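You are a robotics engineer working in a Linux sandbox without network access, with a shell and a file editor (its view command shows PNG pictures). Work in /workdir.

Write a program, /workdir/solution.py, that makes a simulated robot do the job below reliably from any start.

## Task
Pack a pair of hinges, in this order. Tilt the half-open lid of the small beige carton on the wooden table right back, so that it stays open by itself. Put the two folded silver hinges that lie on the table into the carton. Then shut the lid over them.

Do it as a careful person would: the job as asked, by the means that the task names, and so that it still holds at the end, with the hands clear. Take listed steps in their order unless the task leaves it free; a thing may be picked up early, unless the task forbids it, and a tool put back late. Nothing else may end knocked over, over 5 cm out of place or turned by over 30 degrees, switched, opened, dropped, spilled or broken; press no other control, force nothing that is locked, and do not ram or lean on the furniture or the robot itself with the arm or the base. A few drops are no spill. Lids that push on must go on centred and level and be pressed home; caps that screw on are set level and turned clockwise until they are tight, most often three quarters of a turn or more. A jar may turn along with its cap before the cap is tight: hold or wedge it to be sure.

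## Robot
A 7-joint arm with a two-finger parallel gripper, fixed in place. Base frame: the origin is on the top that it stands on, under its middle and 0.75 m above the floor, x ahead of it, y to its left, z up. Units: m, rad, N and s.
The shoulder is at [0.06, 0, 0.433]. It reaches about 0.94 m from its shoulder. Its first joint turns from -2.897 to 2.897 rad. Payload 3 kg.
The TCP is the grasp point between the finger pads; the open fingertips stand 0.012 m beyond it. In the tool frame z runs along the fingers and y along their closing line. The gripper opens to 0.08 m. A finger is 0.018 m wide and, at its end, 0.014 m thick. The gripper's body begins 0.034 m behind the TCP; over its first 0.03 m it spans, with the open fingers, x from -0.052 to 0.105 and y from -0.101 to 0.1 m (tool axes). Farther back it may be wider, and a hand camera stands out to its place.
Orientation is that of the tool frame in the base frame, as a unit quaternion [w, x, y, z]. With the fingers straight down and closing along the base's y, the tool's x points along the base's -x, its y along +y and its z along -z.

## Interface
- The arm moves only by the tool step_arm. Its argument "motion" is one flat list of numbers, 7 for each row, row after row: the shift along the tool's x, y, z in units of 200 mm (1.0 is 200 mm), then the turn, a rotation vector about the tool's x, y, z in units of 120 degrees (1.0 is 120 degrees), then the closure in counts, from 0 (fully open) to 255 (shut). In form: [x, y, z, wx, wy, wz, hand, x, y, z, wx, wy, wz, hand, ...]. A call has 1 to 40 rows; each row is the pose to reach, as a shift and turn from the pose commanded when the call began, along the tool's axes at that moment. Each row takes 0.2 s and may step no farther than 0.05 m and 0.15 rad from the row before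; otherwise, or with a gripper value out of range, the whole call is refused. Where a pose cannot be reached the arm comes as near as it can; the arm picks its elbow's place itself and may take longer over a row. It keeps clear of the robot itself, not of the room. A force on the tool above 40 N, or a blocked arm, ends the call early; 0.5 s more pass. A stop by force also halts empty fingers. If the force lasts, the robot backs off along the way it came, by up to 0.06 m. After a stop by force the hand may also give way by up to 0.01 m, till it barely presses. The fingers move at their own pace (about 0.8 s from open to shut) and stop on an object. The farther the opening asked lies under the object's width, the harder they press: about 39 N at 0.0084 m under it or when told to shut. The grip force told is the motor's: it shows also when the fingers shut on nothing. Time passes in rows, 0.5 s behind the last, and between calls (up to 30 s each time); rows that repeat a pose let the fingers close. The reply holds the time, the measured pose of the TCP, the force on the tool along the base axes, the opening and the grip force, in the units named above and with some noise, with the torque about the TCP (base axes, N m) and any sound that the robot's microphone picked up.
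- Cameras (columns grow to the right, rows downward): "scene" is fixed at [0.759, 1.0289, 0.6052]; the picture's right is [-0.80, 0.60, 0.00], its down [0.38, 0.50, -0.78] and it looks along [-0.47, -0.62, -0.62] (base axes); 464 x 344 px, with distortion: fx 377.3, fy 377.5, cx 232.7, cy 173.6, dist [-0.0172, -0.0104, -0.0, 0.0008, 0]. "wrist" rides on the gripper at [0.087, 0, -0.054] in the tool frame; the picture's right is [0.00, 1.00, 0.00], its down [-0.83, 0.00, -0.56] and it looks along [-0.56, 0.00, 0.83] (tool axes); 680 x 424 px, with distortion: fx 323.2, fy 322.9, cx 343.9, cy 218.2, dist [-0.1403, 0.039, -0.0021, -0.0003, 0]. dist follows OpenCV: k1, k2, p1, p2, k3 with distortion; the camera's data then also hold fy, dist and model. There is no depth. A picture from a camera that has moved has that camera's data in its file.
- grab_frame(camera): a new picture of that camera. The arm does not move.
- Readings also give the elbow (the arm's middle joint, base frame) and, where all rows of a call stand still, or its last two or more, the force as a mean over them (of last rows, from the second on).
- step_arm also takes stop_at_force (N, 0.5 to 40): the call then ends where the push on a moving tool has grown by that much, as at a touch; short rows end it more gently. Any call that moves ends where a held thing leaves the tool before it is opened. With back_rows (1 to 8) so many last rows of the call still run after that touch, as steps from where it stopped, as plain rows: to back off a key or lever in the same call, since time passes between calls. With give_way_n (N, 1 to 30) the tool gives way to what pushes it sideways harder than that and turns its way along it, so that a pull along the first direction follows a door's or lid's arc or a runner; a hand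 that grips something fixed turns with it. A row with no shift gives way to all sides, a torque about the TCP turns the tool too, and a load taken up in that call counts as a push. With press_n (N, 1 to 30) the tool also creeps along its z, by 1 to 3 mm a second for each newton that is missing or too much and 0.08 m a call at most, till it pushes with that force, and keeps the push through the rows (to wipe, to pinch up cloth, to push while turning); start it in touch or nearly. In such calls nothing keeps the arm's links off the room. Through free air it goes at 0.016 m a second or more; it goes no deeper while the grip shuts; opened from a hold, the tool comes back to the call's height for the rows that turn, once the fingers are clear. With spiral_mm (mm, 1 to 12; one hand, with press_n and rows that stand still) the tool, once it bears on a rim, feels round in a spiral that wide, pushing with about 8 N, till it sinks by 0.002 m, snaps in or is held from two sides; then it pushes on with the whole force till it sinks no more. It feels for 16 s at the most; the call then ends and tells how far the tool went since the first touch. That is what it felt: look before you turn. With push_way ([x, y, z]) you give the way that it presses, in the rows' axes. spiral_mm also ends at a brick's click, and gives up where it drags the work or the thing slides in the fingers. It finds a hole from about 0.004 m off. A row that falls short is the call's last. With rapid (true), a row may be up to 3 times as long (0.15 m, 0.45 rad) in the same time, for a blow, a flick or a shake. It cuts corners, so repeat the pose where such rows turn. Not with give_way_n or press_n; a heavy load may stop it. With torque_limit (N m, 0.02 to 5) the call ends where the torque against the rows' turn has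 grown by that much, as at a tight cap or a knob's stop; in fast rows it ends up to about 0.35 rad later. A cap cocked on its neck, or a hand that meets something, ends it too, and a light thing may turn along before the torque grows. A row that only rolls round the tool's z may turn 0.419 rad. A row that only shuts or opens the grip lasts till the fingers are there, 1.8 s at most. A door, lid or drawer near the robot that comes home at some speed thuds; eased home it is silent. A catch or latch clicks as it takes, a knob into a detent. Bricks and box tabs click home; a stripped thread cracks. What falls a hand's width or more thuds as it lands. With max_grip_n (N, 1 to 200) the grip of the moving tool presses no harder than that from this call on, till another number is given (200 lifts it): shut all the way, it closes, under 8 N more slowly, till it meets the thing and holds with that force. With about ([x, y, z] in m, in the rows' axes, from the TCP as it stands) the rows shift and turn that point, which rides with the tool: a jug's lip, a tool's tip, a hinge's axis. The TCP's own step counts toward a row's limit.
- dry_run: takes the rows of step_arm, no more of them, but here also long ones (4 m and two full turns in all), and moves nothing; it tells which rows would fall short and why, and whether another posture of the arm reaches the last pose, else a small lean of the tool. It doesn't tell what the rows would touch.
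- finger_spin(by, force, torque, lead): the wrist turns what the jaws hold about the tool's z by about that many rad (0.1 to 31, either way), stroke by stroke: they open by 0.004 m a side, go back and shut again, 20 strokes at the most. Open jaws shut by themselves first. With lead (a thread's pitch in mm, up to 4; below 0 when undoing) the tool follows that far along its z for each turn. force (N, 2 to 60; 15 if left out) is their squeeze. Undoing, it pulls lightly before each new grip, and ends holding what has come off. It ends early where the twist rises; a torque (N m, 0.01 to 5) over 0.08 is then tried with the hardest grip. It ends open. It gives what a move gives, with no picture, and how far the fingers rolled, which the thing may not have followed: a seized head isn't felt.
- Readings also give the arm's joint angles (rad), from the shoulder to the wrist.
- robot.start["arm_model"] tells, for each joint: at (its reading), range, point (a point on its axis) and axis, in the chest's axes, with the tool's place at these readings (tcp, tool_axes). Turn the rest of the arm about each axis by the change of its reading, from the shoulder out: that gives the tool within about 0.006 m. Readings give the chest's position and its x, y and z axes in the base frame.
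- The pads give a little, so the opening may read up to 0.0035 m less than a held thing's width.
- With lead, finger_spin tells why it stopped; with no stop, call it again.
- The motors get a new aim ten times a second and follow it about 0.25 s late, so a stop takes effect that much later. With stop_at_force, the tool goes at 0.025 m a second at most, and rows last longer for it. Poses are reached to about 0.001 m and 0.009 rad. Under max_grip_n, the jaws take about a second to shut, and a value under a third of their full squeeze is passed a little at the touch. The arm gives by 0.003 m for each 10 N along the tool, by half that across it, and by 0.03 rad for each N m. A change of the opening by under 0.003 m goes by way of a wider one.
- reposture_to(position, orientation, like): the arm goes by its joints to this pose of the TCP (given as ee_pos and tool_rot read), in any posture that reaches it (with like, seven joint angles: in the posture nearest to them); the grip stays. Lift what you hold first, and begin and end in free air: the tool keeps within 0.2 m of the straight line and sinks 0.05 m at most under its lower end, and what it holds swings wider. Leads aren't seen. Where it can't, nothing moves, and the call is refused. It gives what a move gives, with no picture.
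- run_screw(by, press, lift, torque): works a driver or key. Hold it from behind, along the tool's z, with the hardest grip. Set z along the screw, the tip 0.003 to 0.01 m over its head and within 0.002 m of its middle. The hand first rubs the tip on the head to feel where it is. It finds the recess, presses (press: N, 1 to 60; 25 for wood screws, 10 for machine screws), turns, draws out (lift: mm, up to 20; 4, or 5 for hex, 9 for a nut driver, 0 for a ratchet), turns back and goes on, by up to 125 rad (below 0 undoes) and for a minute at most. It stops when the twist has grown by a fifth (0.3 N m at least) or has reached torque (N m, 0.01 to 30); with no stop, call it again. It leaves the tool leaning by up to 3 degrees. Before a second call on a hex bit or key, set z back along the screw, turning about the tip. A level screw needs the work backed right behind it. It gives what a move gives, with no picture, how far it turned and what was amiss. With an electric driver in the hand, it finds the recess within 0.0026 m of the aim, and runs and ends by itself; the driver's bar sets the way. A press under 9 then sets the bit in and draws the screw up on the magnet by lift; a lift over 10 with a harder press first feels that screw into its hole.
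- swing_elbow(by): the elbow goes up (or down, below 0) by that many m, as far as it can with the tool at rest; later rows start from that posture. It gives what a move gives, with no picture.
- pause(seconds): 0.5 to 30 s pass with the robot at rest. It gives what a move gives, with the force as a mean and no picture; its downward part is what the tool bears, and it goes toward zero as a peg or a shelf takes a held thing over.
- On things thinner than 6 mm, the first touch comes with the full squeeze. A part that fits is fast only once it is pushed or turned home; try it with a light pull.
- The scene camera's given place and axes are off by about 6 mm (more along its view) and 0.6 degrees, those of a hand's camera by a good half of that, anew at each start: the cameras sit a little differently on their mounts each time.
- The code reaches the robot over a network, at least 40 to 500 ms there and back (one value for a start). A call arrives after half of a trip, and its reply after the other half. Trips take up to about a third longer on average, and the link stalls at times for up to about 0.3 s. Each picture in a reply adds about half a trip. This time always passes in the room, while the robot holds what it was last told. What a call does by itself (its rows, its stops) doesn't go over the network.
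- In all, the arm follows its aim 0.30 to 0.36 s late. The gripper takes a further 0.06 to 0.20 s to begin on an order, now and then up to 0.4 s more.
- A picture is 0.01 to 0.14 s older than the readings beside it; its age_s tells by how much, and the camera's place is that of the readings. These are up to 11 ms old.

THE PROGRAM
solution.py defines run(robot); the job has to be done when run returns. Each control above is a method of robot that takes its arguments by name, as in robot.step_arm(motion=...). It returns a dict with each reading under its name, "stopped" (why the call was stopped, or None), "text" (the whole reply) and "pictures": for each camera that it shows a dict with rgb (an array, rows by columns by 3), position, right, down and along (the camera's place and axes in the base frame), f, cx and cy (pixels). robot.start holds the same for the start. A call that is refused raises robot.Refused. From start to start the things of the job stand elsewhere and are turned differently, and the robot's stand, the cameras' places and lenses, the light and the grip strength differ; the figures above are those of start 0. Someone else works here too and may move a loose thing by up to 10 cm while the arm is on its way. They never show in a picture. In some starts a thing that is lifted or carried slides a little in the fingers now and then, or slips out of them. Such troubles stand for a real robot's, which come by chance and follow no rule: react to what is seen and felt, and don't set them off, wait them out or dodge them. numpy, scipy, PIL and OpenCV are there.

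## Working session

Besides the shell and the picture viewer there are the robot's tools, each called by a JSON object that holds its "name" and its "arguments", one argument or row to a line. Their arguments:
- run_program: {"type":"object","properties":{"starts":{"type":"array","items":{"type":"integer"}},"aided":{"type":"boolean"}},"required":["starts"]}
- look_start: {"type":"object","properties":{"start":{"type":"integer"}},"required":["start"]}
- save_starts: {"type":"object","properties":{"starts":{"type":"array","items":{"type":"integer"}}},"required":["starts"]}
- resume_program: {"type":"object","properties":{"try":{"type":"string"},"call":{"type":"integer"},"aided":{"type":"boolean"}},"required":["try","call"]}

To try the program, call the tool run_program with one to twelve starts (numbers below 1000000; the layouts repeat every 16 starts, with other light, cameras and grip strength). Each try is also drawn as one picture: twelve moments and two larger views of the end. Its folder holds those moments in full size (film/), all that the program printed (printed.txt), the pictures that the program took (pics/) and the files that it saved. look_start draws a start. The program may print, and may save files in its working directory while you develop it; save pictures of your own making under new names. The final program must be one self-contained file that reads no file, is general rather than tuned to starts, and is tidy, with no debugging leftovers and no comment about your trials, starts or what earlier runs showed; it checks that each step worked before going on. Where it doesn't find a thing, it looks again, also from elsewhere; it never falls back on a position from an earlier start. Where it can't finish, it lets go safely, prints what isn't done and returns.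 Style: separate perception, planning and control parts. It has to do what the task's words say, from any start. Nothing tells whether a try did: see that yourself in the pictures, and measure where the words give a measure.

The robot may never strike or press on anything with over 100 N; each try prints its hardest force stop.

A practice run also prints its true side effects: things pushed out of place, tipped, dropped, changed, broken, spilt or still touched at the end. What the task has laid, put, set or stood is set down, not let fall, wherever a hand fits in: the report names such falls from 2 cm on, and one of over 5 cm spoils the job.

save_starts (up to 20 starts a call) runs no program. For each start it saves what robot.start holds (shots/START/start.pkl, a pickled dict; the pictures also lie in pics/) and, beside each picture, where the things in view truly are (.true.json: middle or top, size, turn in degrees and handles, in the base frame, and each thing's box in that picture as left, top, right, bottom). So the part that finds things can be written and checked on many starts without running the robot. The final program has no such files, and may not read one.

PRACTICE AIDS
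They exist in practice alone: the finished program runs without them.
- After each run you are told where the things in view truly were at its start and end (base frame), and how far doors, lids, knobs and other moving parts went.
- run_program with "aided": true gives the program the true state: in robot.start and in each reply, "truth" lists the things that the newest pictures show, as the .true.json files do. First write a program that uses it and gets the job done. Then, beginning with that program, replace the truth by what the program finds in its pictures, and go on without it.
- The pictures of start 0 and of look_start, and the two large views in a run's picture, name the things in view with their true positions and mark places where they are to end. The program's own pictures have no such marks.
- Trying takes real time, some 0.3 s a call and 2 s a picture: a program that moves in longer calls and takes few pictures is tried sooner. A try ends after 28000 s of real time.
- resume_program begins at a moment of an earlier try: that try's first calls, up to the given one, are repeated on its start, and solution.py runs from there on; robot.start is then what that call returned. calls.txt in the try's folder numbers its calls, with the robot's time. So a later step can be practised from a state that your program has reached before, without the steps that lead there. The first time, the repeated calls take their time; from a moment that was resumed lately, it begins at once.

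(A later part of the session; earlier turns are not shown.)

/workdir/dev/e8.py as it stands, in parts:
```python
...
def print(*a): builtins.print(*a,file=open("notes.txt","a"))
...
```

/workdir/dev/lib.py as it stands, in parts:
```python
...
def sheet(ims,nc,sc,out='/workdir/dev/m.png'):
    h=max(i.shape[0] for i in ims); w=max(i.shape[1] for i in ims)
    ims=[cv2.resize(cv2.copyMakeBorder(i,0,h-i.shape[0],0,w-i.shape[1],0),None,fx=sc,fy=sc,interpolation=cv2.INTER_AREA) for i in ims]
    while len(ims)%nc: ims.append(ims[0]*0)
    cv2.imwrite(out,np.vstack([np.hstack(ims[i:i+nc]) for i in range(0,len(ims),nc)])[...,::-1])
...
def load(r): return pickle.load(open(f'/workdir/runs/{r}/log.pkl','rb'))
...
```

```bash
cd /workdir; sed -n 1060,1560p solution.py
```

```text
    def wrist_flipped(self):
        """With its fifth joint wound this far, the wrist can hardly bend inward."""
        return abs(self.reading["joint angles"][4]) > 2.0

    def unwind(self):
        """The arm's rolling joints can wind up against each other: set them straight, high over the table."""
        angles = self.reading["joint angles"]
        if abs(angles[2]) < 1.2 and abs(angles[4]) < 2.5:
            return
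        high = hover_over(self.pose, max(0.0, 0.18 - self.pose.place[2]))
        for _ in range(4):
            with suppress(FellShort):
                self.move([high] if self.pose.place[2] < 0.15 else [])
        x, y, z, w = Rotation.from_matrix(high.axes).as_quat().tolist()
        with suppress(self.robot.Refused):
            self._note(self.robot.reposture_to(position=high.place.tolist(), orientation=[w, x, y, z],
                                               like=easy_joints(high)))
            self.aim = self.pose

    def settle(self, pose, tolerance=0.0007):
        """Take out what is left between the hand and a pose in free air."""
        for _ in range(2):
            if np.linalg.norm(self.pose.place - pose.place) > tolerance:
                self.move([pose], step=0.005)

    def touch_down(self, pose, force, guarded=0.006):
        """Come down to a pose, the last of the way slowly and only until the hand meets something.
        Returns the height that was left."""
        if self.pose.place[2] > pose.place[2] + guarded + 0.002:
            self.move([pose.shifted(guarded * UP)], step=0.012)
            self.settle(pose.shifted(guarded * UP))
        with suppress(Interrupted):
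            self.move([pose], step=0.003, bearing_down=True, stop_at_force=force)
        return self.pose.place[2] - pose.place[2]

    def skim_table(self):
        """Bring the fingertips just clear of the table: on it they jam as they shut, and any higher
        they miss a thin thing's lower edge. Returns whether they are there."""
        for _ in range(10):
            height = min(box.corners()[:, 2].min() for box in finger_boxes(self.pose, self.opening))
            push = (self.reading.get("mean force") or self.reading["contact_force"])[2]
            if height < SKIM + 0.00035 and push < 0.6:
                return True
            self.aim = self.pose
            self.move([self.pose.shifted(0.7 * (SKIM - height + GIVE * push) * UP)], rest=2)
        return False

    def press_along(self, poses, force, step=0.005):
        """Bear down with a steady force, and keep it through the poses."""
        down = [float(value) for value in -UP @ self.aim.axes]
        self.move(poses[:1] * 5 + poses, step, bearing_down=True, press_n=force, push_way=down)

    def set_fingers(self, opening):
        """The opening for the moves to come."""
        self.closure = float(np.clip(255 * (1 - opening / MAX_OPENING), 0, 255))

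    def grip(self, opening, force=200, rest=3):
        """Move the fingers alone."""
        self.set_fingers(opening)
        self.move([self.aim], rest=rest, bearing_down=True, max_grip_n=force)

    def picture(self, camera):
        return self.robot.grab_frame(camera=camera)["pictures"][camera]


# ======================================================================================
# The job
# ======================================================================================

LID_OPEN, LID_SHUT = rad(141), rad(4)
LID_WIDTH, HELD_WIDTH = (0.0002, 0.003), (0.017, 0.025)
HINGE_SQUEEZE = 14
WORKPLACE_RADIUS = 0.45


class Job:
    """Each step looks, acts and is tried again until a new look shows that it is done."""

    def __init__(self, robot):
        self.arm = Arm(robot)
        self.mount = None
        self.carton = None
        self.hinges = []
        self.packed = 0
        self.stack = CARD
        self.fall = None
        self.picked_at = None
        self.misses = 0
        self.towed = False
        self.done = []

    def run(self):
        self.repeat(self.find_carton, 4, "the carton was not found")
        self.repeat(self.open_lid, 8, "the lid is not tilted right back")
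        self.done.append("open the lid")
        self.repeat(self.pack_hinge, 16, "a hinge could not be put into the carton")
        self.done.append("put both hinges in")
        self.repeat(self.shut_lid, 5, "the lid is not shut")
        self.done.append("shut the lid")

    def repeat(self, step, tries, failure):
        for _ in range(tries):
            try:
                if step():
                    return
            except Interrupted as reason:
                print(f"Trying again: {reason}")
                self.let_go()
        raise Trouble(failure)

    def let_go(self):
        """Put a held hinge back, free the fingers and rise."""
        arm, place, self.picked_at = self.arm, self.picked_at, None
        with suppress(Interrupted):
            if place is not None and self.holds_hinge():
                arm.go(hover_over(place, 0.04))
                arm.touch_down(place, 5, guarded=0.035)
            elif place is not None:
                self.note_fall(arm.pose.outer([0.03, 0, 0]), bearing(arm.pose.axes[:, 0]))
        with suppress(Interrupted):
            if arm.opening > 0.002:
                arm.grip(min(arm.opening + 0.012, MAX_OPENING))
            arm.move([hover_over(arm.pose, max(0.02, TRAVEL_HEIGHT - arm.pose.place[2]))], step=0.015, max_grip_n=200)

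    # Looking

    def look(self, pose=None, height=TRAVEL_HEIGHT):
        if pose is not None:
            with suppress(FellShort):
                self.arm.unwind()
                self.arm.go(pose, height)
        view = View(self.arm.picture("wrist"))
        if self.mount is not None:
            view.correct(self.mount)
        return view.without(finger_shades(self.arm.pose, self.arm.opening))

    def search_places(self, near):
        """Where to look: the given place, what the scene camera hints at, then all round its middle."""
        if near is not None:
            yield near
        scene = View(self.arm.picture("scene"))
        middle = scene.on_table(scene.middle[None])[0]
        hinges = [hinge.place for hinge in hinges_in(scene, least=0.78)]
        hinges = [place for place in hinges if gap(place, middle) < WORKPLACE_RADIUS][:2]
        cartons = [np.array([x, y, 0.0]) for x, y, _ in carton_spots(scene) if gap((x, y), middle) < WORKPLACE_RADIUS]
        focus = np.mean(hinges, 0) if hinges and near is None else middle
        places = [focus] + hinges + sorted(cartons, key=lambda place: gap(place, focus))[:2]
        places += [middle + 0.25 * level(azimuth(middle) + quarter * np.pi / 2) for quarter in range(4)]
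        for count, place in enumerate(places):
            if 0.15 < gap(place, SHOULDER) < 0.95 and all(gap(place, other) > 0.08 for other in places[:count]):
                yield place

    def surveys(self, near=None):
        """Pairs of views that look down on one place after another."""
        for place in self.search_places(near):
            twist = rad(90 if twist_of(self.arm.pose) < np.pi else 270)
            with suppress(Interrupted):
                yield [self.look(pose, SURVEY_HEIGHT) for pose in survey_poses(place, twist)]

    def loose_hinges(self, views, carton):
        hinges = hinges_on_table(views, self.fall)
        return [hinge for hinge in hinges if carton.body_box().distance(hinge.frame.place) > 0][:2 - self.packed]

    def find_carton(self):
        """Find the carton from above and measure it from three sides. The first time, these views
        also tell how the camera sits on the hand."""
        for high_views in self.surveys(self.carton and self.carton.place):
            if carton := carton_on_table(high_views):
                break
        else:
            return False
        if self.picked_at is None:
            self.hinges = self.loose_hinges(high_views, carton)
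        twists = sorted(rad([90, 180, 270]), key=lambda twist: abs(twist - twist_of(self.arm.pose)))
        views = [self.look(view_pose(carton.place + 0.02 * UP, azimuth(carton.place) + twist, distance, lean))
                 for twist, distance, lean in zip(twists, (0.24, 0.2, 0.2), (0.0, 0.2, 0.1))]
        if self.mount is None:
            self.mount = mount_error(high_views + views, carton.place)
            for view in views:
                view.correct(self.mount)
        self.carton, agreement = fit_carton(views, [carton] + carton_guesses(carton.x, carton.y, carton.yaw))
        return agreement > 0.75

    def update_carton(self, *views, lid_known=True):
        """Measure the carton anew, seeking it if it is gone. Returns whether it is where it was."""
        last, carton = self.carton, carton_in(views, self.carton, lid_known)
        if carton is None:
            self.repeat(self.find_carton, 3, "the carton was lost from sight")
        else:
            self.carton = carton
        if self.carton.lid > LID_OPEN:
            self.carton = replace(self.carton, lid=LID_STOP)
        return carton is not None and gap(carton.place, last.place) < 0.008 and np.cos(carton.yaw - last.yaw) > 0.99

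    def measure_lid(self):
        """The lid's angle, from views that are aimed at the carton."""
        for _ in range(3):
            if self.update_carton(*map(self.look, lid_views(self.carton)), lid_known=False):
                break
        return self.carton.lid

    # The lid

    def open_lid(self):
        self.arm.set_fingers(PINCH_OPENING)
        angle = self.measure_lid()
        if angle < rad(48):
            raise Trouble("the lid is too low for the fingers to take it")
        if angle < rad(108):
            self.swing_lid()
        elif angle < LID_OPEN:
            self.press_lid()
        return angle >= LID_OPEN

    def swing_lid(self):
        """The empty carton is lighter than its fold is stiff, so the pinched lid is also pressed down
        to keep the carton standing."""
        arm = self.arm
        if not self.update_carton(self.look(past_flap(pinch_arc(self.carton)[0], self.carton, 0.043)), lid_known=False):
            return
        arc = pinch_arc(self.carton)
        try:
            arm.move([past_flap(arc[0], self.carton, 0.027)], step=0.01)
            arm.settle(past_flap(arc[0], self.carton, 0.027))
            arm.move([past_flap(arc[0], self.carton, 0.003), arc[0]], step=0.005, stop_at_force=5)
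            arm.settle(arc[0])
            arm.grip(0.0, force=15, rest=5)
            if LID_WIDTH[0] < arm.opening < LID_WIDTH[1]:
                arm.press_along(arc, 4)
        finally:
            self.leave_lid()

    def leave_lid(self):
        """Open as wide as the front wall allows, so that the flap can't catch behind a pad."""
        arm = self.arm
        upright = arm.pose.axes[:, 2] @ self.carton.frame.axes[:, 1] > -0.1
        arm.grip(0.044 if upright else PINCH_OPENING)
        arm.move([past_flap(arm.pose, self.carton, distance) for distance in (0.002, 0.045)], step=0.01)

    def press_lid(self):
        arc = flap_press_arc(self.carton)
        self.arm.set_fingers(0.0)
        self.arm.go(hover_over(arc[0], 0.012))
        self.arm.move(arc, step=0.004)

    def shut_lid(self):
        arm = self.arm
        arm.set_fingers(0.0)
        if self.measure_lid() < LID_SHUT:
            return True
        if self.update_carton(self.look(hover_over(shutting_arc(self.carton)[0], 0.06))):
            arc = shutting_arc(self.carton)
            arm.move([hover_over(arc[0], 0.02), arc[0]], step=0.012)
            arm.settle(arc[0])
            arm.move(arc[1:-1], step=0.005, bearing_down=True, stop_at_force=12)
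            arm.touch_down(arc[-1].shifted(-0.002 * UP), 4)
        return False

    # The hinges

    def obstacles(self, hinges):
        return [STAND, self.carton.overhang()] + [box for thing in (self.carton, *hinges) for box in thing.boxes()]

    def holds_hinge(self):
        return HELD_WIDTH[0] < self.arm.opening < HELD_WIDTH[1] and self.arm.closure > 250

    def note_fall(self, place, yaw):
        """A hinge came down where it shouldn't: it is sought next, about there."""
        self.fall = place
        self.hinges.insert(0, Hinge(place[0], place[1], yaw))

    def pack_hinge(self):
        """One step toward having the next hinge in the carton. Returns True when both are in."""
        if not self.hinges and self.packed >= 2:
            return True
        if not self.hinges and not self.find_hinges():
            return self.feel_both()
        hinge = self.sight_hinge()
        if hinge is None:
            return False
        if not hinge.folded:
            self.fold(hinge)
        elif choices := pick_choices(hinge, self.obstacles(self.hinges[1:])):
            markings = self.pick(*choices[self.misses // 2 % len(choices)])
            self.misses = 0 if markings else self.misses + 1
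            if markings:
                self.lay_in(markings)
        else:
            self.drag(hinge)
        return False

    def find_hinges(self):
        for views in self.surveys(self.carton.place):
            self.carton = carton_in(views, self.carton, lid_known=True) or self.carton
            self.hinges = self.loose_hinges(views, self.carton)
            if self.hinges:
                return True
        return False

    def sight_hinge(self):
        """Bring the next hinge and the carton up to date from nearby. Returns None if it is gone."""
        last, others = self.hinges[0], self.hinges[1:]
        heading = handy_heading(last.place, last.yaw)
        self.arm.set_fingers(PICK_OPENING)
        view = self.look(view_pose(last.place, heading, 0.28, rad(25)))
        self.carton = carton_in([view], self.carton, lid_known=True) or self.carton
        seen = [hinge for hinge in hinges_in(view, self.fall)
                if gap(hinge.place, last.place) < 0.16 and self.carton.body_box().distance(hinge.frame.place) > 0
                and all(gap(hinge.place, other.place) > 0.02 for other in others)]
        hinge = min(seen, key=lambda hinge: gap(hinge.place, last.place), default=None)
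        fallen = self.fall is not None and gap(last.place, self.fall) < FALL_REACH
        if hinge and fallen:
            hinge = self.inspect(hinge)
        self.hinges = [hinge] + others if hinge else others
        if fallen and not hinge:
            self.feel_in_carton()
        return hinge

    def inspect(self, hinge):
        """A fall may have spread the leaves: measure the hinge from three sides."""
        heading = handy_heading(hinge.place, hinge.yaw)
        views = [self.look(view_pose(hinge.place, heading + aside, 0.18)) for aside in rad([-55, 55, 0])]
        hinge, agreement = fit_fallen_hinge(views, hinge)
        return hinge if agreement > 0.6 else None

    def look_in_carton(self, heading=None):
        heading = handy_heading(self.carton.place, self.carton.yaw) if heading is None else heading
        view = self.look(view_pose(self.carton.place + 0.01 * UP, heading, 0.18, rad(15)))
        self.update_carton(view)
        return view

    def feel_in_carton(self):
        """Feel whether a lost hinge fell into the carton, and push it in if it is propped on the rim."""
        if steel_on(self.look_in_carton(), self.carton)[0] < 2e-4:
            return
        height = self.fill_height()
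        if height > self.stack + 2 * KNUCKLE + 0.004:
            for outside, inside in rim_sweeps(self.carton):
                self.arm.go(hover_over(outside, 0.03))
                with suppress(Interrupted):
                    self.arm.move([outside, inside], step=0.005, stop_at_force=3)
            self.look_in_carton()
            height = self.fill_height()
        if height > CARTON_HEIGHT:
            raise Trouble("a hinge is stuck on the carton's rim")
        if height > self.stack + 0.0025 or not self.packed:
            self.packed, self.stack = self.packed + 1, height

    def feel_both(self):
        """No hinge is left on the table, but one may have dropped into the carton unseen."""
        self.stack = CARD
        self.look_in_carton()
        if self.fill_height() < CARD + 3 * KNUCKLE:
            raise Trouble("a hinge was not found")
        return True

    def fill_height(self):
        """How high the carton is filled; the touch also presses spread leaves down."""
        pose = probe_pose(self.carton, self.stack + 0.001)
        self.arm.set_fingers(0.0)
        self.arm.go(hover_over(pose, 0.05))
        left = self.arm.touch_down(pose, 8, guarded=0.042 - self.stack)
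        self.arm.move([hover_over(pose, 0.05)], step=0.01)
        return self.stack + 0.001 + left

    def fold(self, hinge):
        arm = self.arm
        if hinge.roof or hinge.gape > rad(160):
            pose = squeeze_pose(hinge)
            arm.set_fingers(0.055)
            arm.go(hover_over(pose, 0.04))
            arm.touch_down(pose, 5, guarded=0.03)
            arm.grip(0.0, force=8, rest=8)
            arm.grip(0.045)
            arm.move([pose.shifted(0.012 * UP), pose.shifted(0.012 * UP + 0.025 * pose.axes[:, 1])], step=0.005)
        else:
            arc = folding_arc(hinge)
            arm.set_fingers(0.0)
            arm.go(hover_over(arc[0], 0.035))
            arm.touch_down(arc[0], 5, guarded=0.02)
            arm.move(arc[1:-1], step=0.004, bearing_down=True)
            arm.touch_down(arc[-1], 4)

    def drag(self, hinge):
        """Slide a hinge that the fingers can't take to where they can."""
        view = self.look(view_pose(hinge.place, azimuth(hinge.place) + rad(270), 0.33, rad(30)))
        room = 0.005 if hinge.folded else 0.04
        path = drag_path(hinge, self.obstacles(self.hinges[1:]), bare_table(view, hinge), room)
        if path is None:
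            return self.make_room(hinge)
        self.arm.set_fingers(0.0)
        self.arm.go(within_reach(path[0].backed(0.04), margin=0.0))
        self.arm.move([path[0].backed(0.008)], step=0.01)
        if abs(self.arm.touch_down(path[0].shifted(-0.001 * UP), 3, guarded=0.01)) < 0.004:
            self.arm.press_along(path, 4, step=0.0025)
            end = path[-1].carrying(path[0].holding(hinge.frame))
            self.hinges[0] = Hinge(*end.place[:2], bearing(end.axes[:, 0]))
        self.arm.move([within_reach(self.arm.pose.backed(0.03), margin=0.0)], step=0.01)

    def make_room(self, hinge):
        """The last resort, taken once: shift the carton where it is in the hand's way."""
        if self.towed or gap(hinge.place, self.carton.place) > 0.16:
            raise Trouble("a hinge lies where the fingers can't get at it")
        self.look_in_carton()
        start, end = towing_path(self.carton, hinge)
        self.arm.set_fingers(0.0)
        self.arm.go(hover_over(start, 0.03))
        if self.arm.touch_down(start, 4, guarded=0.02) < 0.003:
            self.towed, self.carton = True, self.carton.shifted(0.7 * (end.place - start.place))
            self.arm.move([end], step=0.004, stop_at_force=6)
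        self.arm.move([hover_over(self.arm.pose, 0.04)], step=0.01)

    def pick(self, heading, lean):
        """Grip the next hinge. Returns its markings, or None if it isn't in the fingers."""
        arm, last = self.arm, self.hinges[0]
        arm.set_fingers(PICK_OPENING)
        hinge, agreement = fit_hinge([self.look(hover_over(pick_pose(last, heading, lean), 0.05))], last)
        if agreement < 0.8 or gap(hinge.place, last.place) > 0.008:
            return None
        pose = pick_pose(hinge, heading, lean)
        arm.move([hover_over(pose, 0.025)], step=0.015)
        if arm.touch_down(hover_over(pose, SKIM), 6, guarded=0.008) > 0.0025 or not arm.skim_table():
            return None
        arm.grip(0.0, force=HINGE_SQUEEZE, rest=5)
        view = self.look()
        hinge, agreement = fit_hinge([view], hinge)
        if agreement < 0.8 or not self.holds_hinge():
            self.let_go()
            return None
        self.hinges.pop(0)
        self.picked_at = pose
        along = hinge.yaw if np.cos(hinge.yaw - heading) > 0 else hinge.yaw + np.pi
        return Markings(view, arm.pose, arm.pose.holding(Pose(hinge.frame.place, tool_axes(along))))

    def check_carry(self, markings):
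        """Measure the carried hinge and the carton. Returns the hinge's pose in the tool's frame."""
        view = self.look()
        if not self.holds_hinge():
            raise Interrupted("the hinge left the fingers")
        held, _ = markings.follow(view, self.arm.pose)
        self.update_carton(view.without([hinge_box(self.arm.pose.carrying(held)).grown(0.002)]))
        return held

    def lay_in(self, markings):
        arm, held = self.arm, markings.held
        floor = min(self.stack, 0.012) + 0.001
        pose = best_placing(self.carton, held, floor, arm.pose, arm.wrist_flipped)
        for _ in range(5):
            if pose is None:
                break
            arm.move(carry_path(arm.pose, self.carton, held, pose, self.obstacles(self.hinges)))
            held = self.check_carry(markings)
            pose = best_placing(self.carton, held, floor, arm.pose, arm.wrist_flipped)
            if pose is None:
                break
            if gap(arm.pose.place, lined_up(self.carton, held, pose, 0, WAITING_DISTANCE).place) > 0.015:
                continue
            arm.move(hop_path(arm.pose, self.carton, held, pose), step=0.02)
            if arm.touch_down(pose, 4, guarded=0.06) < 0.007:
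                toe = arm.pose.carrying(self.check_carry(markings)).outer([HINGE_HALF[0], 0, 0])
                if np.all(np.abs(self.carton.frame.inner(toe)) < [0.047, 0.0055, 0.022]):
                    return self.release(pose)
            arm.move([hover_over(arm.pose, 0.04)], step=0.012)
        raise Interrupted("the hinge could not be brought into the carton")

    def release(self, pose):
        """Let the hinge's heel down and see that all of it lies inside."""
        self.arm.grip(RELEASE_OPENING)
        self.picked_at, self.packed = None, self.packed + 1
        self.arm.move([hover_over(pose, 0.04)], step=0.015)
        view = self.look_in_carton(bearing(pose.axes[:, 0]))
        others = [box.grown(0.004) for hinge in self.hinges for box in hinge.boxes()]
        inside, outside = steel_on(view.without(others), self.carton)
        beside = [hinge for hinge in hinges_in(view, self.carton.place)
                  if 0 < self.carton.body_box().distance(hinge.frame.place) < 0.08
                  and all(gap(hinge.place, other.place) > 0.02 for other in self.hinges)]
        if inside > 4e-4 and outside < 6e-5 and not beside:
            self.stack += 2 * KNUCKLE
        else:
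            self.packed -= 1
            self.note_fall((beside[0] if beside else self.carton).place, self.carton.yaw)


def run(robot):
    job = Job(robot)
    try:
        job.run()
    except (Trouble, robot.Refused) as reason:
        print(f"Stopped: {reason}.")
    with suppress(Interrupted, robot.Refused):
        job.let_go()
        job.arm.move([hover_over(job.arm.pose, 0.08)])
    left = [step for step in ("open the lid", "put both hinges in", "shut the lid") if step not in job.done]
    print("Not done: " + ", ".join(left) + "." if left else "Both hinges are in the carton and its lid is shut.")
```

```bash
cd /workdir; cat dev/verify.py; cat dev/lib.py; ls runs/034_start1010/pics | head -80; cat dev/spy.py
```

```text
exec(open('/workdir/dev/lib.py').read())
import re
ims=[]
for r in sorted(glob.glob(f'/workdir/runs/{sys.argv[1]}_*'),key=lambda r:int(r.split('start')[-1])):
    run=r.split('/')[-1]; L,P=calls(run); N=open(r+'/notes.txt').read()
    rel=[int(x) for x in re.findall(r'^release  \(call (\d+)',N,re.M)]
    c=np.array([*map(float,re.findall(r'carton_in C\(([-\d.]+),([-\d.]+)',N)[-1]),0.02])
    ns=[min(n for n in P if n>k) for k in rel[-2:]]+[max(P)]
    row=[]
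    for n in ns:
        v=view_of(P[n]); im=crop(rgb_of(v),v,c,105); cv2.putText(im,f'{run[9:]} #{n}',(2,12),0,0.45,(0,255,0)); row.append(im)
    while len(row)<3: row.insert(0,row[0]*0)
    ims.append(np.hstack(row))
sheet(ims,2,1)
import pickle,time,glob,sys
exec(''.join(open(f'/workdir/src/{f}').read() for f in ('0_head.py','1_perception.py','2_plan.py','3_ctl.py')))
def things(d,name): return [t for t in d['truth'] if t['name']==name]
def tool_of(r):
    w,x,y,z=r['tool_rot']; return Pose(np.array(r['ee_pos'],float),Rotation.from_quat([x,y,z,w]).as_matrix())
def view_of(d,mount=None):
    v=View(d['pic'])
    if mount is not None: v.correct(mount)
    return v.without(finger_shades(tool_of(d['reading']),d['reading']['gripper_width']))
def true_carton(d):
    c=[t for t in things(d,'hinge carton') if 'top' in t]; l=things(d,'carton lid')
    if c and l: return Carton(c[0]['top'][0],c[0]['top'][1],rad(c[0]['yaw'])+np.pi,rad(l[0]['now']))
def wrap(a,p=2*np.pi): return (a+p/2)%p-p/2
def rgb_of(v): return np.clip(np.exp(v.colour)-8,0,255).astype(np.uint8)
def draw(im,v,boxes,col=(0,255,0)):
    for b in boxes:
        for a,c in v.project(b.corners())[EDGES]: cv2.line(im,tuple(np.round(a*16).astype(int)),tuple(np.round(c*16).astype(int)),col,1,cv2.LINE_AA,4)
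def sheet(ims,nc,sc,out='/workdir/dev/m.png'):
    h=max(i.shape[0] for i in ims); w=max(i.shape[1] for i in ims)
    ims=[cv2.resize(cv2.copyMakeBorder(i,0,h-i.shape[0],0,w-i.shape[1],0),None,fx=sc,fy=sc,interpolation=cv2.INTER_AREA) for i in ims]
    while len(ims)%nc: ims.append(ims[0]*0)
    cv2.imwrite(out,np.vstack([np.hstack(ims[i:i+nc]) for i in range(0,len(ims),nc)])[...,::-1])
RUNS=['006_start3']+['007_start%d'%s for s in (4,5,7,8,9,15)]
def load(r): return pickle.load(open(f'/workdir/runs/{r}/log.pkl','rb'))
np.set_printoptions(suppress=True,precision=2,linewidth=200)
def true_hinge(d,near):
    if not things(d,'butt hinge'): return None
    b=min(things(d,'butt hinge'),key=lambda t:gap(t['centre'],near)); ls=[l for l in things(d,'hinge leaf') if gap(l['centre'],b['centre'])<0.03]
    if not ls or ls[0]['now']>178: return Hinge(*b['centre'][:2],rad(b['yaw']+90))
    l=ls[0]; g=rad(180-l['now']); ax=np.array(l['axis']); piv=np.array(l['pivot']); roof=piv[2]>0.007
    low=min([b['centre'],l['centre']],key=lambda c:c[2]); yaw=bearing(ax)
    if np.cross(UP,ax)@(np.array(low)-piv)<0: yaw+=np.pi
    h=Hinge(0,0,yaw,g,roof); k=h.knuckle_frame().place
    return replace(h,x=piv[0]-k[0],y=piv[1]-k[1])
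def calls(run):
    """picture records of a spy run: dict(n,pic,reading,truth)"""
    L=pickle.load(open(f'/workdir/runs/{run}/calls.pkl','rb')); out={}; last=None
    for n,(k,kw,d) in enumerate(L):
        if 'ee_pos' in d: last=d
        if k=='grab_frame': out[n]=dict(n=n,pic=d['pictures'][kw['camera']],reading=last,truth=d.get('truth',[]),cam=kw['camera'])
    return L,out
def mount_of(run):
    import re
    m=re.search(r'mount_error \[(.*)\]',open(f'/workdir/runs/{run}/notes.txt').read()); return np.array(m.group(1).split(),float)/1000
def crop(im,v,pt,h=110):
    c=v.project(np.array(pt)).astype(int); im=cv2.copyMakeBorder(im,h,h,h,h,0); c=np.clip(c,0,[im.shape[1]-2*h,im.shape[0]-2*h]); return im[c[1]:c[1]+2*h,c[0]:c[0]+2*h].copy()
def listing(run,a,b):
    L,_=calls(run)
    for n,(k,kw,d) in enumerate(L):
        if a<=n<=b:
            if k=='step_arm':
                T=tool_of(d); print(n,'t%.1f'%d['time'],len(kw['motion'])//7,'rows',{x:(np.round(y,2).tolist()) for x,y in kw.items() if x!='motion'},'cl %.0f'%kw['motion'][-1],np.round(T.place*1000,1),'z',np.round(T.axes[:,2],2),'F',d['contact_force'],'w',d['gripper_width'],d['gripper_force'],(d['stopped'] or '')[:40])
            else: print(n,k,kw)
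000_scene.json
000_scene.png
000_wrist.json
000_wrist.png
001_scene.json
001_scene.png
004_wrist.json
004_wrist.png
006_wrist.json
006_wrist.png
009_wrist.json
009_wrist.png
011_wrist.json
011_wrist.png
014_wrist.json
014_wrist.png
017_wrist.json
017_wrist.png
019_wrist.json
019_wrist.png
022_wrist.json
022_wrist.png
037_wrist.json
037_wrist.png
039_wrist.json
039_wrist.png
045_wrist.json
045_wrist.png
047_wrist.json
047_wrist.png
050_wrist.json
050_wrist.png
054_wrist.json
054_wrist.png
070_wrist.json
070_wrist.png
074_wrist.json
074_wrist.png
082_wrist.json
082_wrist.png
084_wrist.json
084_wrist.png
088_wrist.json
088_wrist.png
093_wrist.json
093_wrist.png
095_wrist.json
095_wrist.png
097_wrist.json
097_wrist.png
110_wrist.json
110_wrist.png
112_wrist.json
112_wrist.png
116_wrist.json
116_wrist.png
120_wrist.json
120_wrist.png
123_wrist.json
123_wrist.png
125_wrist.json
125_wrist.png
127_wrist.json
127_wrist.png
136_wrist.json
136_wrist.png
138_wrist.json
138_wrist.png


import pickle as _pickle, time as _time, builtins as _b
_LOG=[]
def _note(*a): _b.print(*a,file=open('notes.txt','a'))
def _fmt(x):
    if isinstance(x,Carton): return 'C(%.4f,%.4f,%.1f,lid %.1f)'%(x.x,x.y,np.degrees(x.yaw)%360,np.degrees(x.lid))
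    if isinstance(x,Hinge): return 'H(%.4f,%.4f,%.1f%s)'%(x.x,x.y,np.degrees(x.yaw)%180,(' gape %.0f roof %d'%(np.degrees(x.gape),x.roof)) if x.gape or x.roof else '')
    if isinstance(x,Pose): return 'P(%.4f,%.4f,%.4f p%.0f)'%(*x.place,np.degrees(np.arcsin(x.axes[2,0])))
    if isinstance(x,(tuple,list)): return '['+' '.join(_fmt(y) for y in x[:6])+']'
    if isinstance(x,(float,np.floating)): return '%.3g'%x
    if isinstance(x,np.ndarray): return str(np.round(x*1000,1))
    return str(x) if x is None or isinstance(x,(bool,int,np.bool_)) else type(x).__name__
class _Spy:
    def __init__(s,r): s.r=r; s.start=r.start; s.Refused=r.Refused; s.last=r.start; s.n=0; _LOG.append(('start',{},r.start))
    def __getattr__(s,k):
        def f(**kw):
            d=getattr(s.r,k)(**kw); s.last=d if 'time' in d else s.last; s.n+=1; _LOG.append((k,kw,d))
            if k=='reposture_to' or 'out of reach' in d['text']: _note('      ! call',s.n,k,d['joint angles'],[l[:150] for l in d['text'].split('\n') if 'out of reach' in l])
            if d.get('stopped'): _note('      ! call',s.n,d['stopped'][:70],d['contact_force'])
            for l in d['text'].split('\n'):
                if 'sound' in l or 'thud' in l: _note('      ! call',s.n,l[:100])
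            if k=='grab_frame' and 'truth' in d and kw['camera']=='wrist':
                T=d['truth']; _note('      truth',s.n,[(t['top'][:2],t['yaw']%360-180) for t in T if t['name']=='hinge carton' and 'top' in t],[t['now'] for t in T if t['name']=='carton lid'],[(t['centre'],(t['yaw']+90)%180,t['tilt']) for t in T if t['name']=='butt hinge'],[t['now'] for t in T if t['name']=='hinge leaf' and t['now']<178] or '')
            return d
        return f
_S=[None]
def _trace(owner,name,pre=False):
    g=getattr(owner,name) if owner else globals()[name]
    def f(*a,**k):
        if pre: _note('%s  (call %d, t=%.0f)'%(name,_S[0].n,_S[0].last['time']))
        r=g(*a,**k)
        if not pre: _note('   ',name,_fmt(r))
        return r
    setattr(owner,name,f) if owner else globals().__setitem__(name,f)
for _n in ('find_carton','swing_lid','press_lid','shut_lid','sight_hinge','fold','drag','make_room','pick','lay_in','release','let_go','feel_in_carton','find_hinges'): _trace(Job,_n,True)
for _n in ('hinges_on_table','carton_on_table','mount_error','carton_in','steel_on','pick_choices'): _trace(None,_n) if _n!='pick_choices' else None
_trace(Job,'inspect'); _trace(Markings,'follow'); _trace(Arm,'touch_down'); _trace(Arm,'skim_table')
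_run=run
def run(robot):
    _S[0]=_Spy(robot)
    try: _run(_S[0])
    finally: _pickle.dump(_LOG,open('calls.pkl','wb'))
```

```bash
cd /workdir; cat > dev/verify_clean.py <<'EOF'
# for clean runs: crop the carton in the last pictures (before shutting, after shutting)
exec(open('/workdir/dev/lib.py').read())
import json
from PIL import Image
def pic(p):
    j=json.load(open(p[:-4]+'.json')); j['rgb']=np.array(Image.open(p).convert('RGB')); return j
ims=[]
for r in sorted(glob.glob(f'/workdir/runs/{sys.argv[1]}_*'),key=lambda r:int(r.split('start')[-1])):
    ps=sorted(glob.glob(r+'/pics/*_wrist.png'))
    row=[]
    for p in (ps[-6],ps[-4],ps[-1]):
        j=pic(p); im=j['rgb']; cx,cy=int(j['cx']),int(j['cy'])
        im=im[max(0,cy-105):cy+105,cx-105:cx+105].copy()
        cv2.putText(im,f"{r.split('start')[-1]} {p.split('/')[-1][:3]}",(2,12),0,0.45,(0,255,0)); row.append(im)
    ims.append(np.hstack(row))
sheet(ims,2,1)
EOF
cat runs/034_start1010/pics/125_wrist.json | head -c 700; python dev/verify_clean.py 034
```

```text
{"position": [0.3886, 0.3968, 0.1945], "right": [-0.2444, 0.9697, -0.0], "down": [0.8008, 0.2019, 0.5639], "along": [0.5468, 0.1377, -0.8258], "f": 323.2, "cx": 343.9, "cy": 218.2, "fy": 322.9, "dist": [-0.1403, 0.039, -0.0021, -0.0003, 0], "model": "radial", "age_s": 0.028}
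```

View /workdir/dev/m.png

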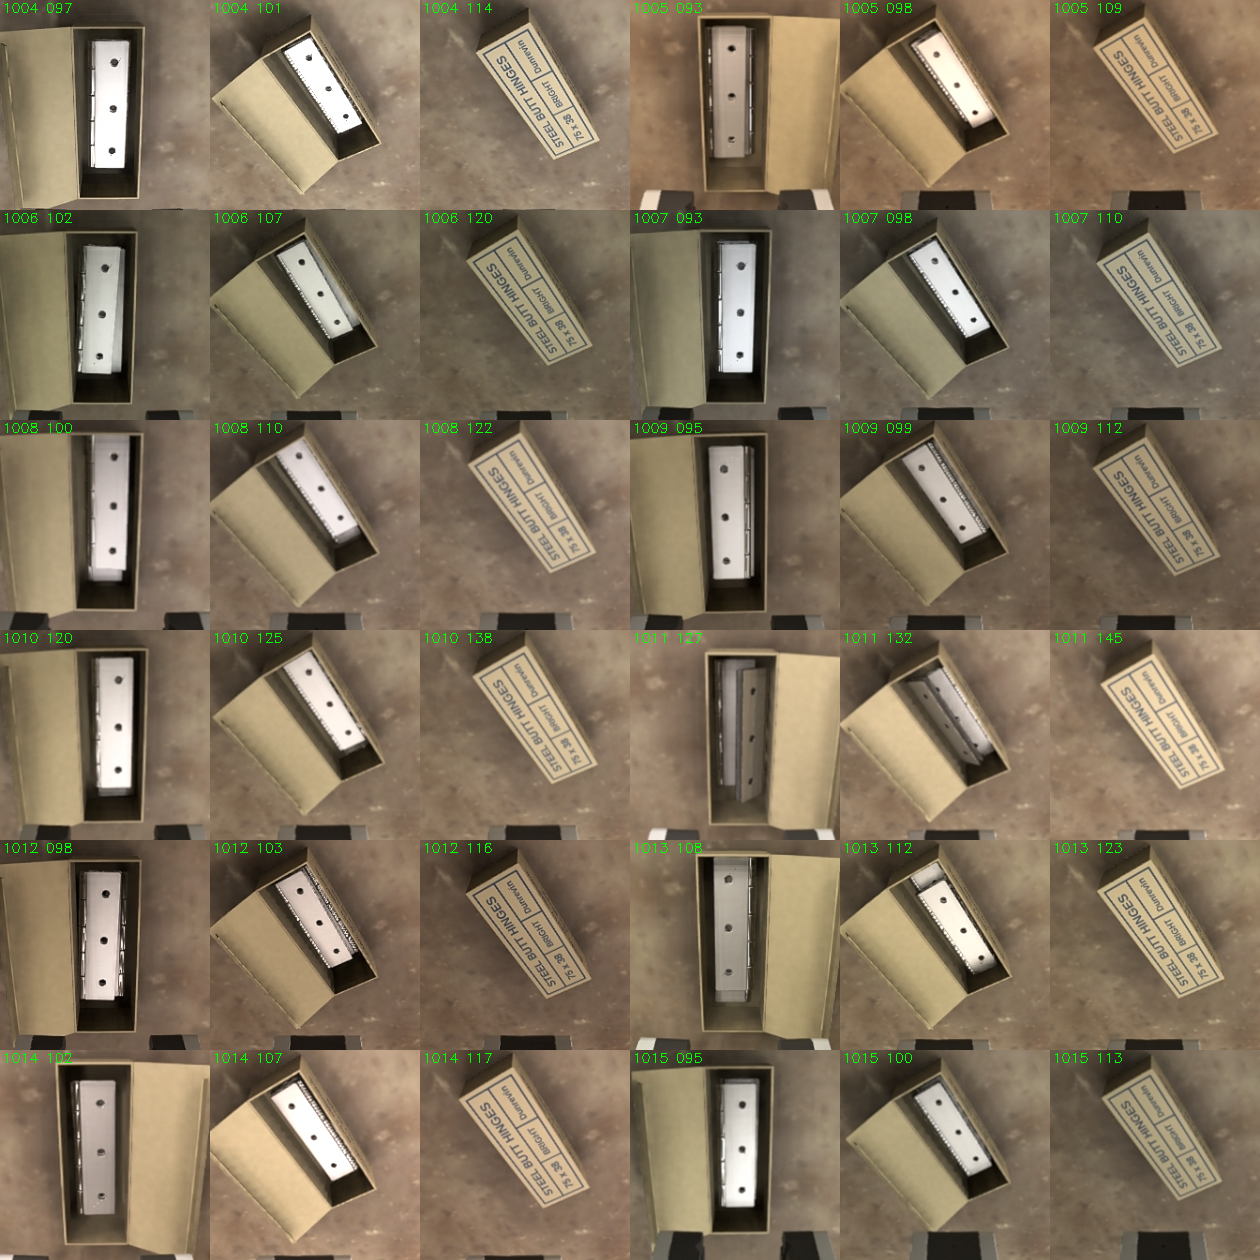

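```bash
cd /workdir; cat > dev/allpics.py <<'EOF'
exec(open('/workdir/dev/lib.py').read())
from PIL import Image
r=sys.argv[1]; a,b=int(sys.argv[2]),int(sys.argv[3])
ims=[]
for p in sorted(glob.glob(f'/workdir/runs/{r}/pics/*_wrist.png')):
    n=int(p.split('/')[-1][:3])
    if a<=n<=b:
        im=np.array(Image.open(p).convert('RGB'))[:,130:560].copy(); cv2.putText(im,str(n),(4,24),0,0.9,(0,255,0),2); ims.append(im)
sheet(ims,4,0.75,out=sys.argv[4])
EOF
python dev/allpics.py 034_start1011 48 130 dev/m1.png; python dev/allpics.py 034_start1008 70 112 dev/m2.png; python dev/allpics.py 034_start1010 48 90 dev/m3.png; cat runs/034_start1011/calls.txt | tr '\n' ';'
```

```text
1 0.1 s grab_frame;2 5.0 s step_arm;3 5.1 s grab_frame;4 7.9 s step_arm;5 8.0 s grab_frame;6 14.6 s step_arm;7 14.6 s grab_frame;8 18.8 s step_arm;9 18.9 s grab_frame;10 23.1 s step_arm;11 23.1 s grab_frame;12 36.1 s step_arm;13 36.1 s grab_frame;14 40.4 s step_arm;15 40.4 s grab_frame;16 44.0 s step_arm;17 44.1 s grab_frame;18 46.5 s step_arm;19 47.6 s step_arm;20 49.8 s step_arm;21 50.9 s step_arm;22 52.0 s step_arm;23 54.8 s step_arm;24 60.7 s step_arm;25 62.6 s step_arm;26 64.8 s step_arm;27 67.7 s step_arm;28 67.8 s grab_frame;29 72.0 s step_arm;30 72.0 s grab_frame;31 77.2 s step_arm;32 77.3 s grab_frame;33 81.5 s step_arm;34 81.5 s grab_frame;35 85.2 s step_arm;36 85.2 s grab_frame;37 87.7 s step_arm;38 89.8 s step_arm;39 92.5 s step_arm;40 97.3 s step_arm;41 99.6 s step_arm;42 101.8 s step_arm;43 104.7 s step_arm;44 104.8 s grab_frame;45 109.0 s step_arm;46 109.1 s grab_frame;47 112.6 s step_arm;48 116.5 s step_arm;49 119.5 s step_arm;50 119.5 s grab_frame;51 123.8 s step_arm;52 123.8 s grab_frame;53 128.3 s step_arm;54 128.4 s grab_frame;55 134.4 s step_arm;56 136.1 s step_arm;57 136.2 s grab_frame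;58 137.6 s step_arm;59 138.9 s step_arm;60 140.1 s step_arm;61 141.6 s step_arm;62 144.7 s step_arm;63 144.8 s grab_frame;64 147.7 s step_arm;65 147.7 s grab_frame;66 151.9 s step_arm;67 154.1 s step_arm;68 154.1 s grab_frame;69 158.5 s step_arm;70 163.7 s step_arm;71 163.7 s grab_frame;72 167.3 s step_arm;73 169.4 s step_arm;74 169.5 s grab_frame;75 172.6 s step_arm;76 174.1 s step_arm;77 176.5 s step_arm;78 176.5 s grab_frame;79 182.8 s step_arm;80 184.9 s step_arm;81 184.9 s grab_frame;82 190.8 s step_arm;83 192.6 s step_arm;84 192.6 s grab_frame;85 194.0 s step_arm;86 195.4 s step_arm;87 196.5 s step_arm;88 198.0 s step_arm;89 199.4 s step_arm;90 200.7 s step_arm;91 202.0 s step_arm;92 203.4 s step_arm;93 206.5 s step_arm;94 206.6 s grab_frame;95 211.1 s step_arm;96 211.2 s grab_frame;97 215.2 s step_arm;98 217.1 s step_arm;99 217.2 s grab_frame;100 220.6 s step_arm;101 222.1 s step_arm;102 224.4 s step_arm;103 224.5 s grab_frame;104 230.3 s step_arm;105 230.4 s grab_frame;106 234.6 s step_arm;107 234.7 s grab_frame;108 240.9 s step_arm;109 241.2 s grab_frame;110 243.5 s step_arm;111 244.6 s step_arm;112 245.8 s step_arm;113 252.1 s step_arm;114 253.4 s step_arm;115 256.1 s step_arm;116 256.2 s grab_frame;117 260.4 s step_arm;118 260.4 s grab_frame;119 266.3 s step_arm;120 267.9 s step_arm;
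```

View /workdir/dev/m1.png

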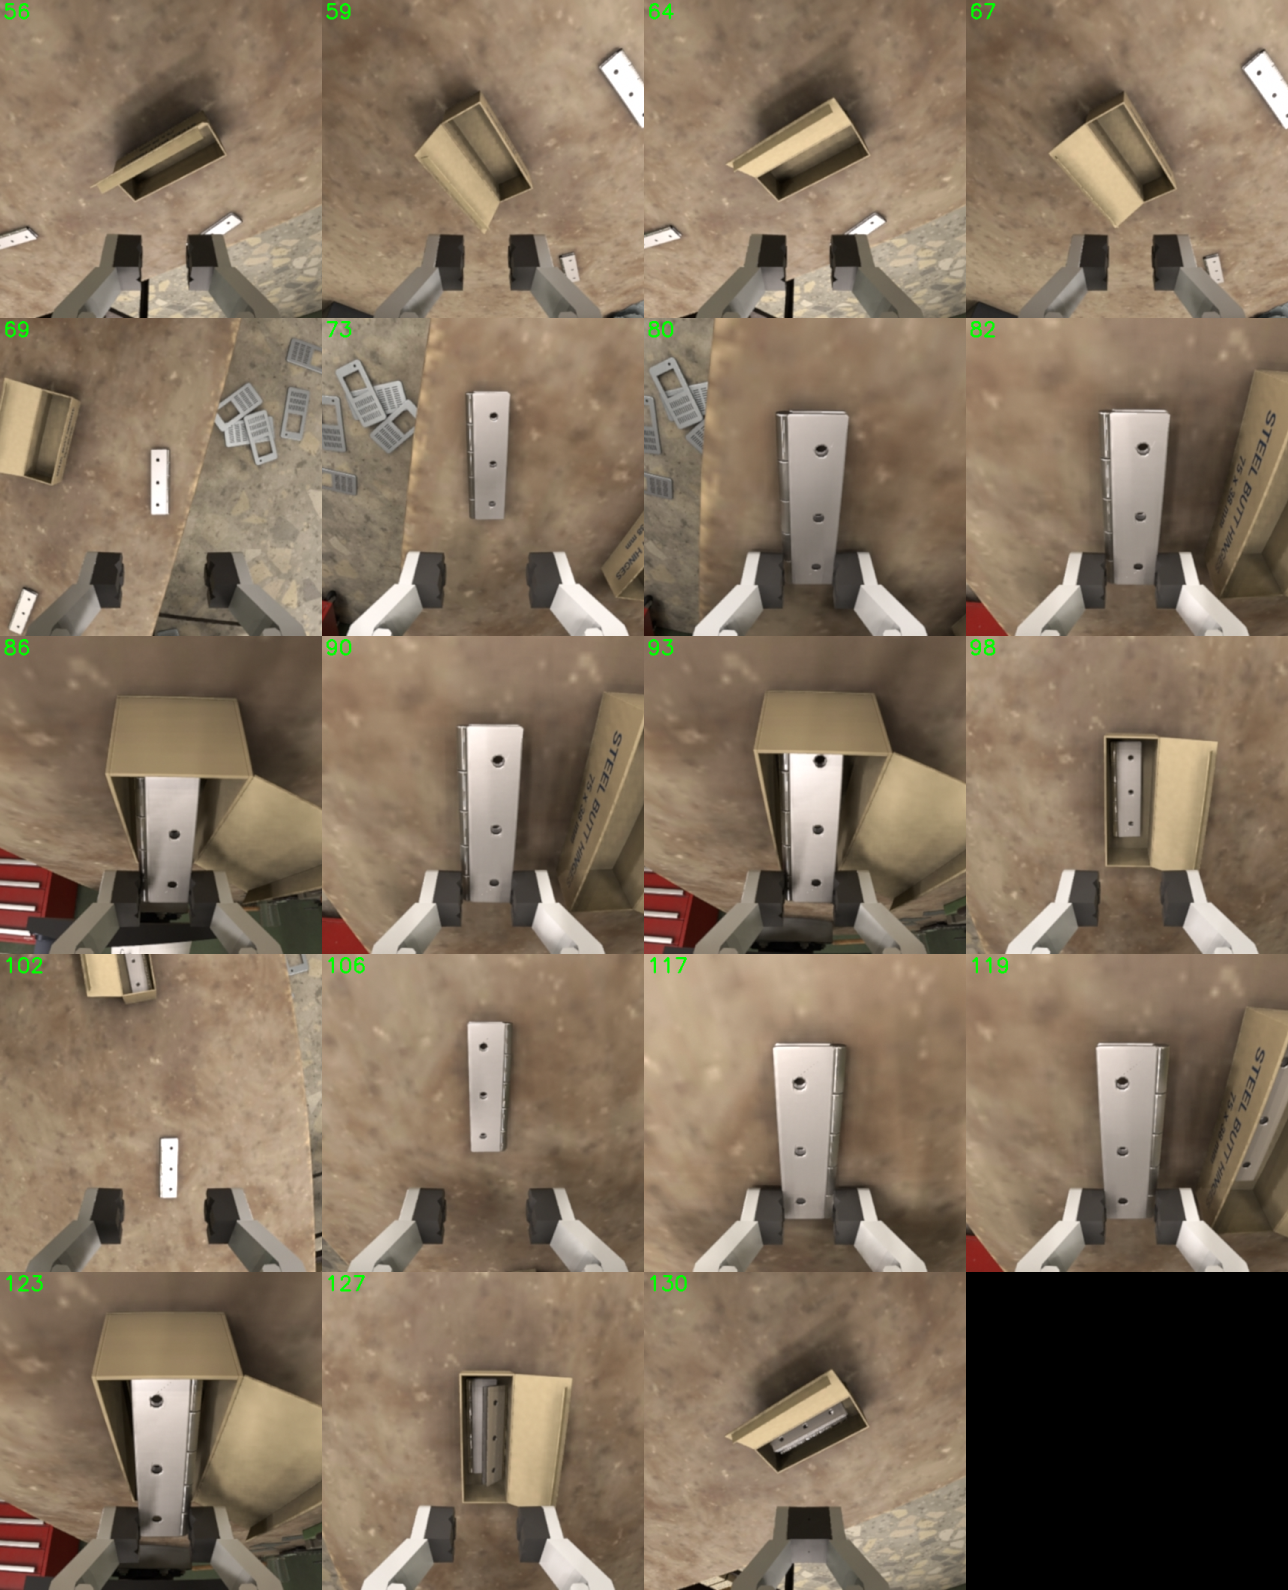

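View /workdir/dev/m2.png

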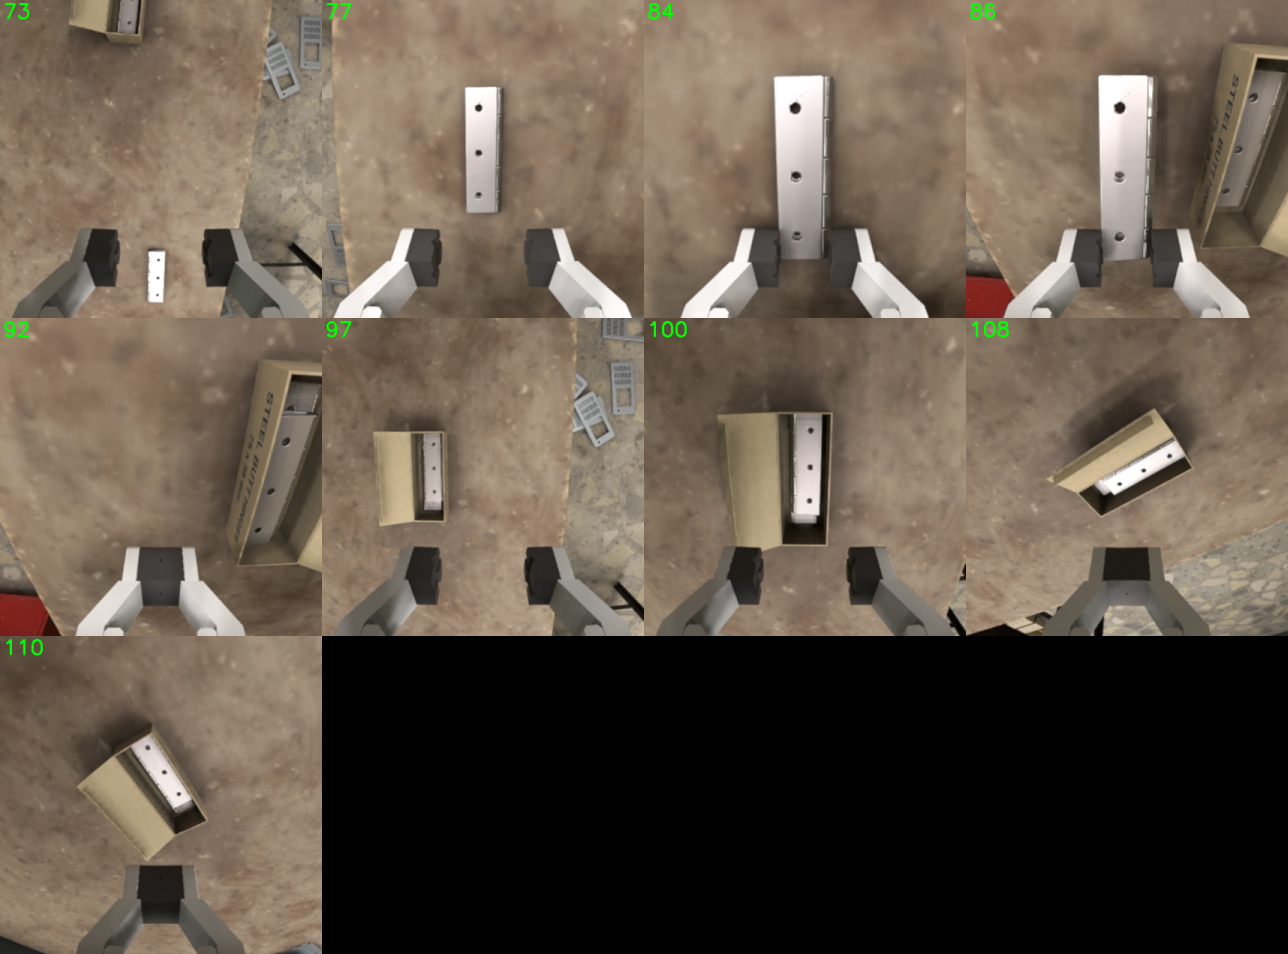

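View /workdir/dev/m3.png

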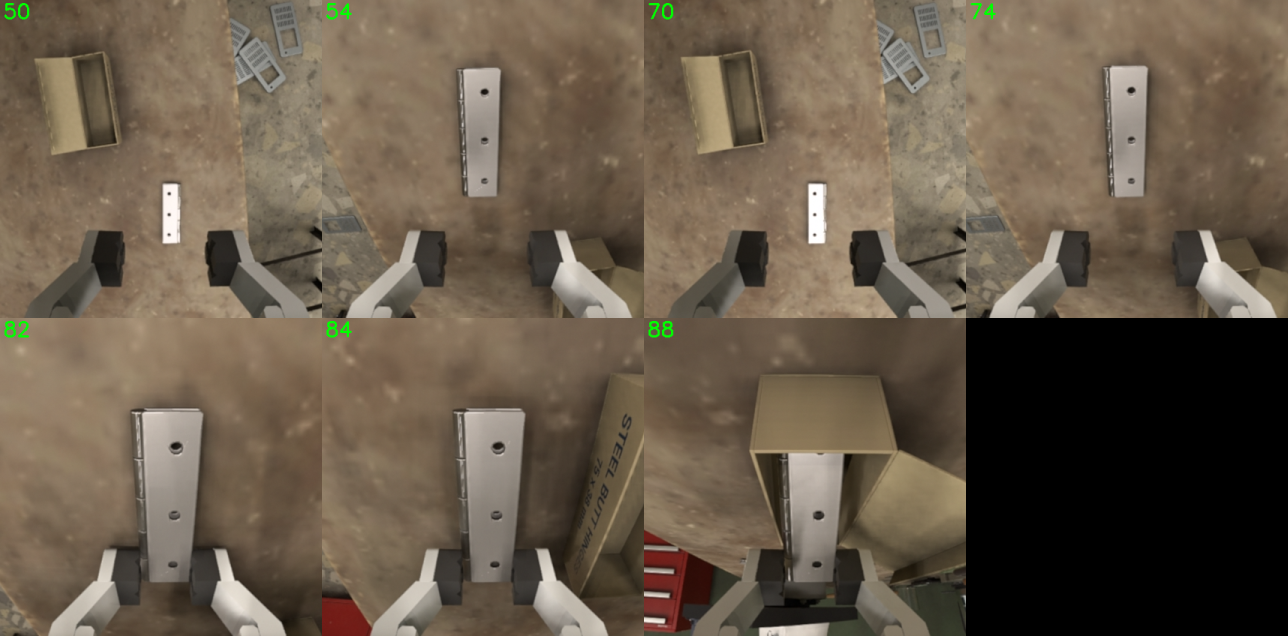

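```bash
cd /workdir; cat > solution.py <<'EOF'
def run(robot):
    print(robot.start["text"])
EOF
echo ok
```

```text
ok
```

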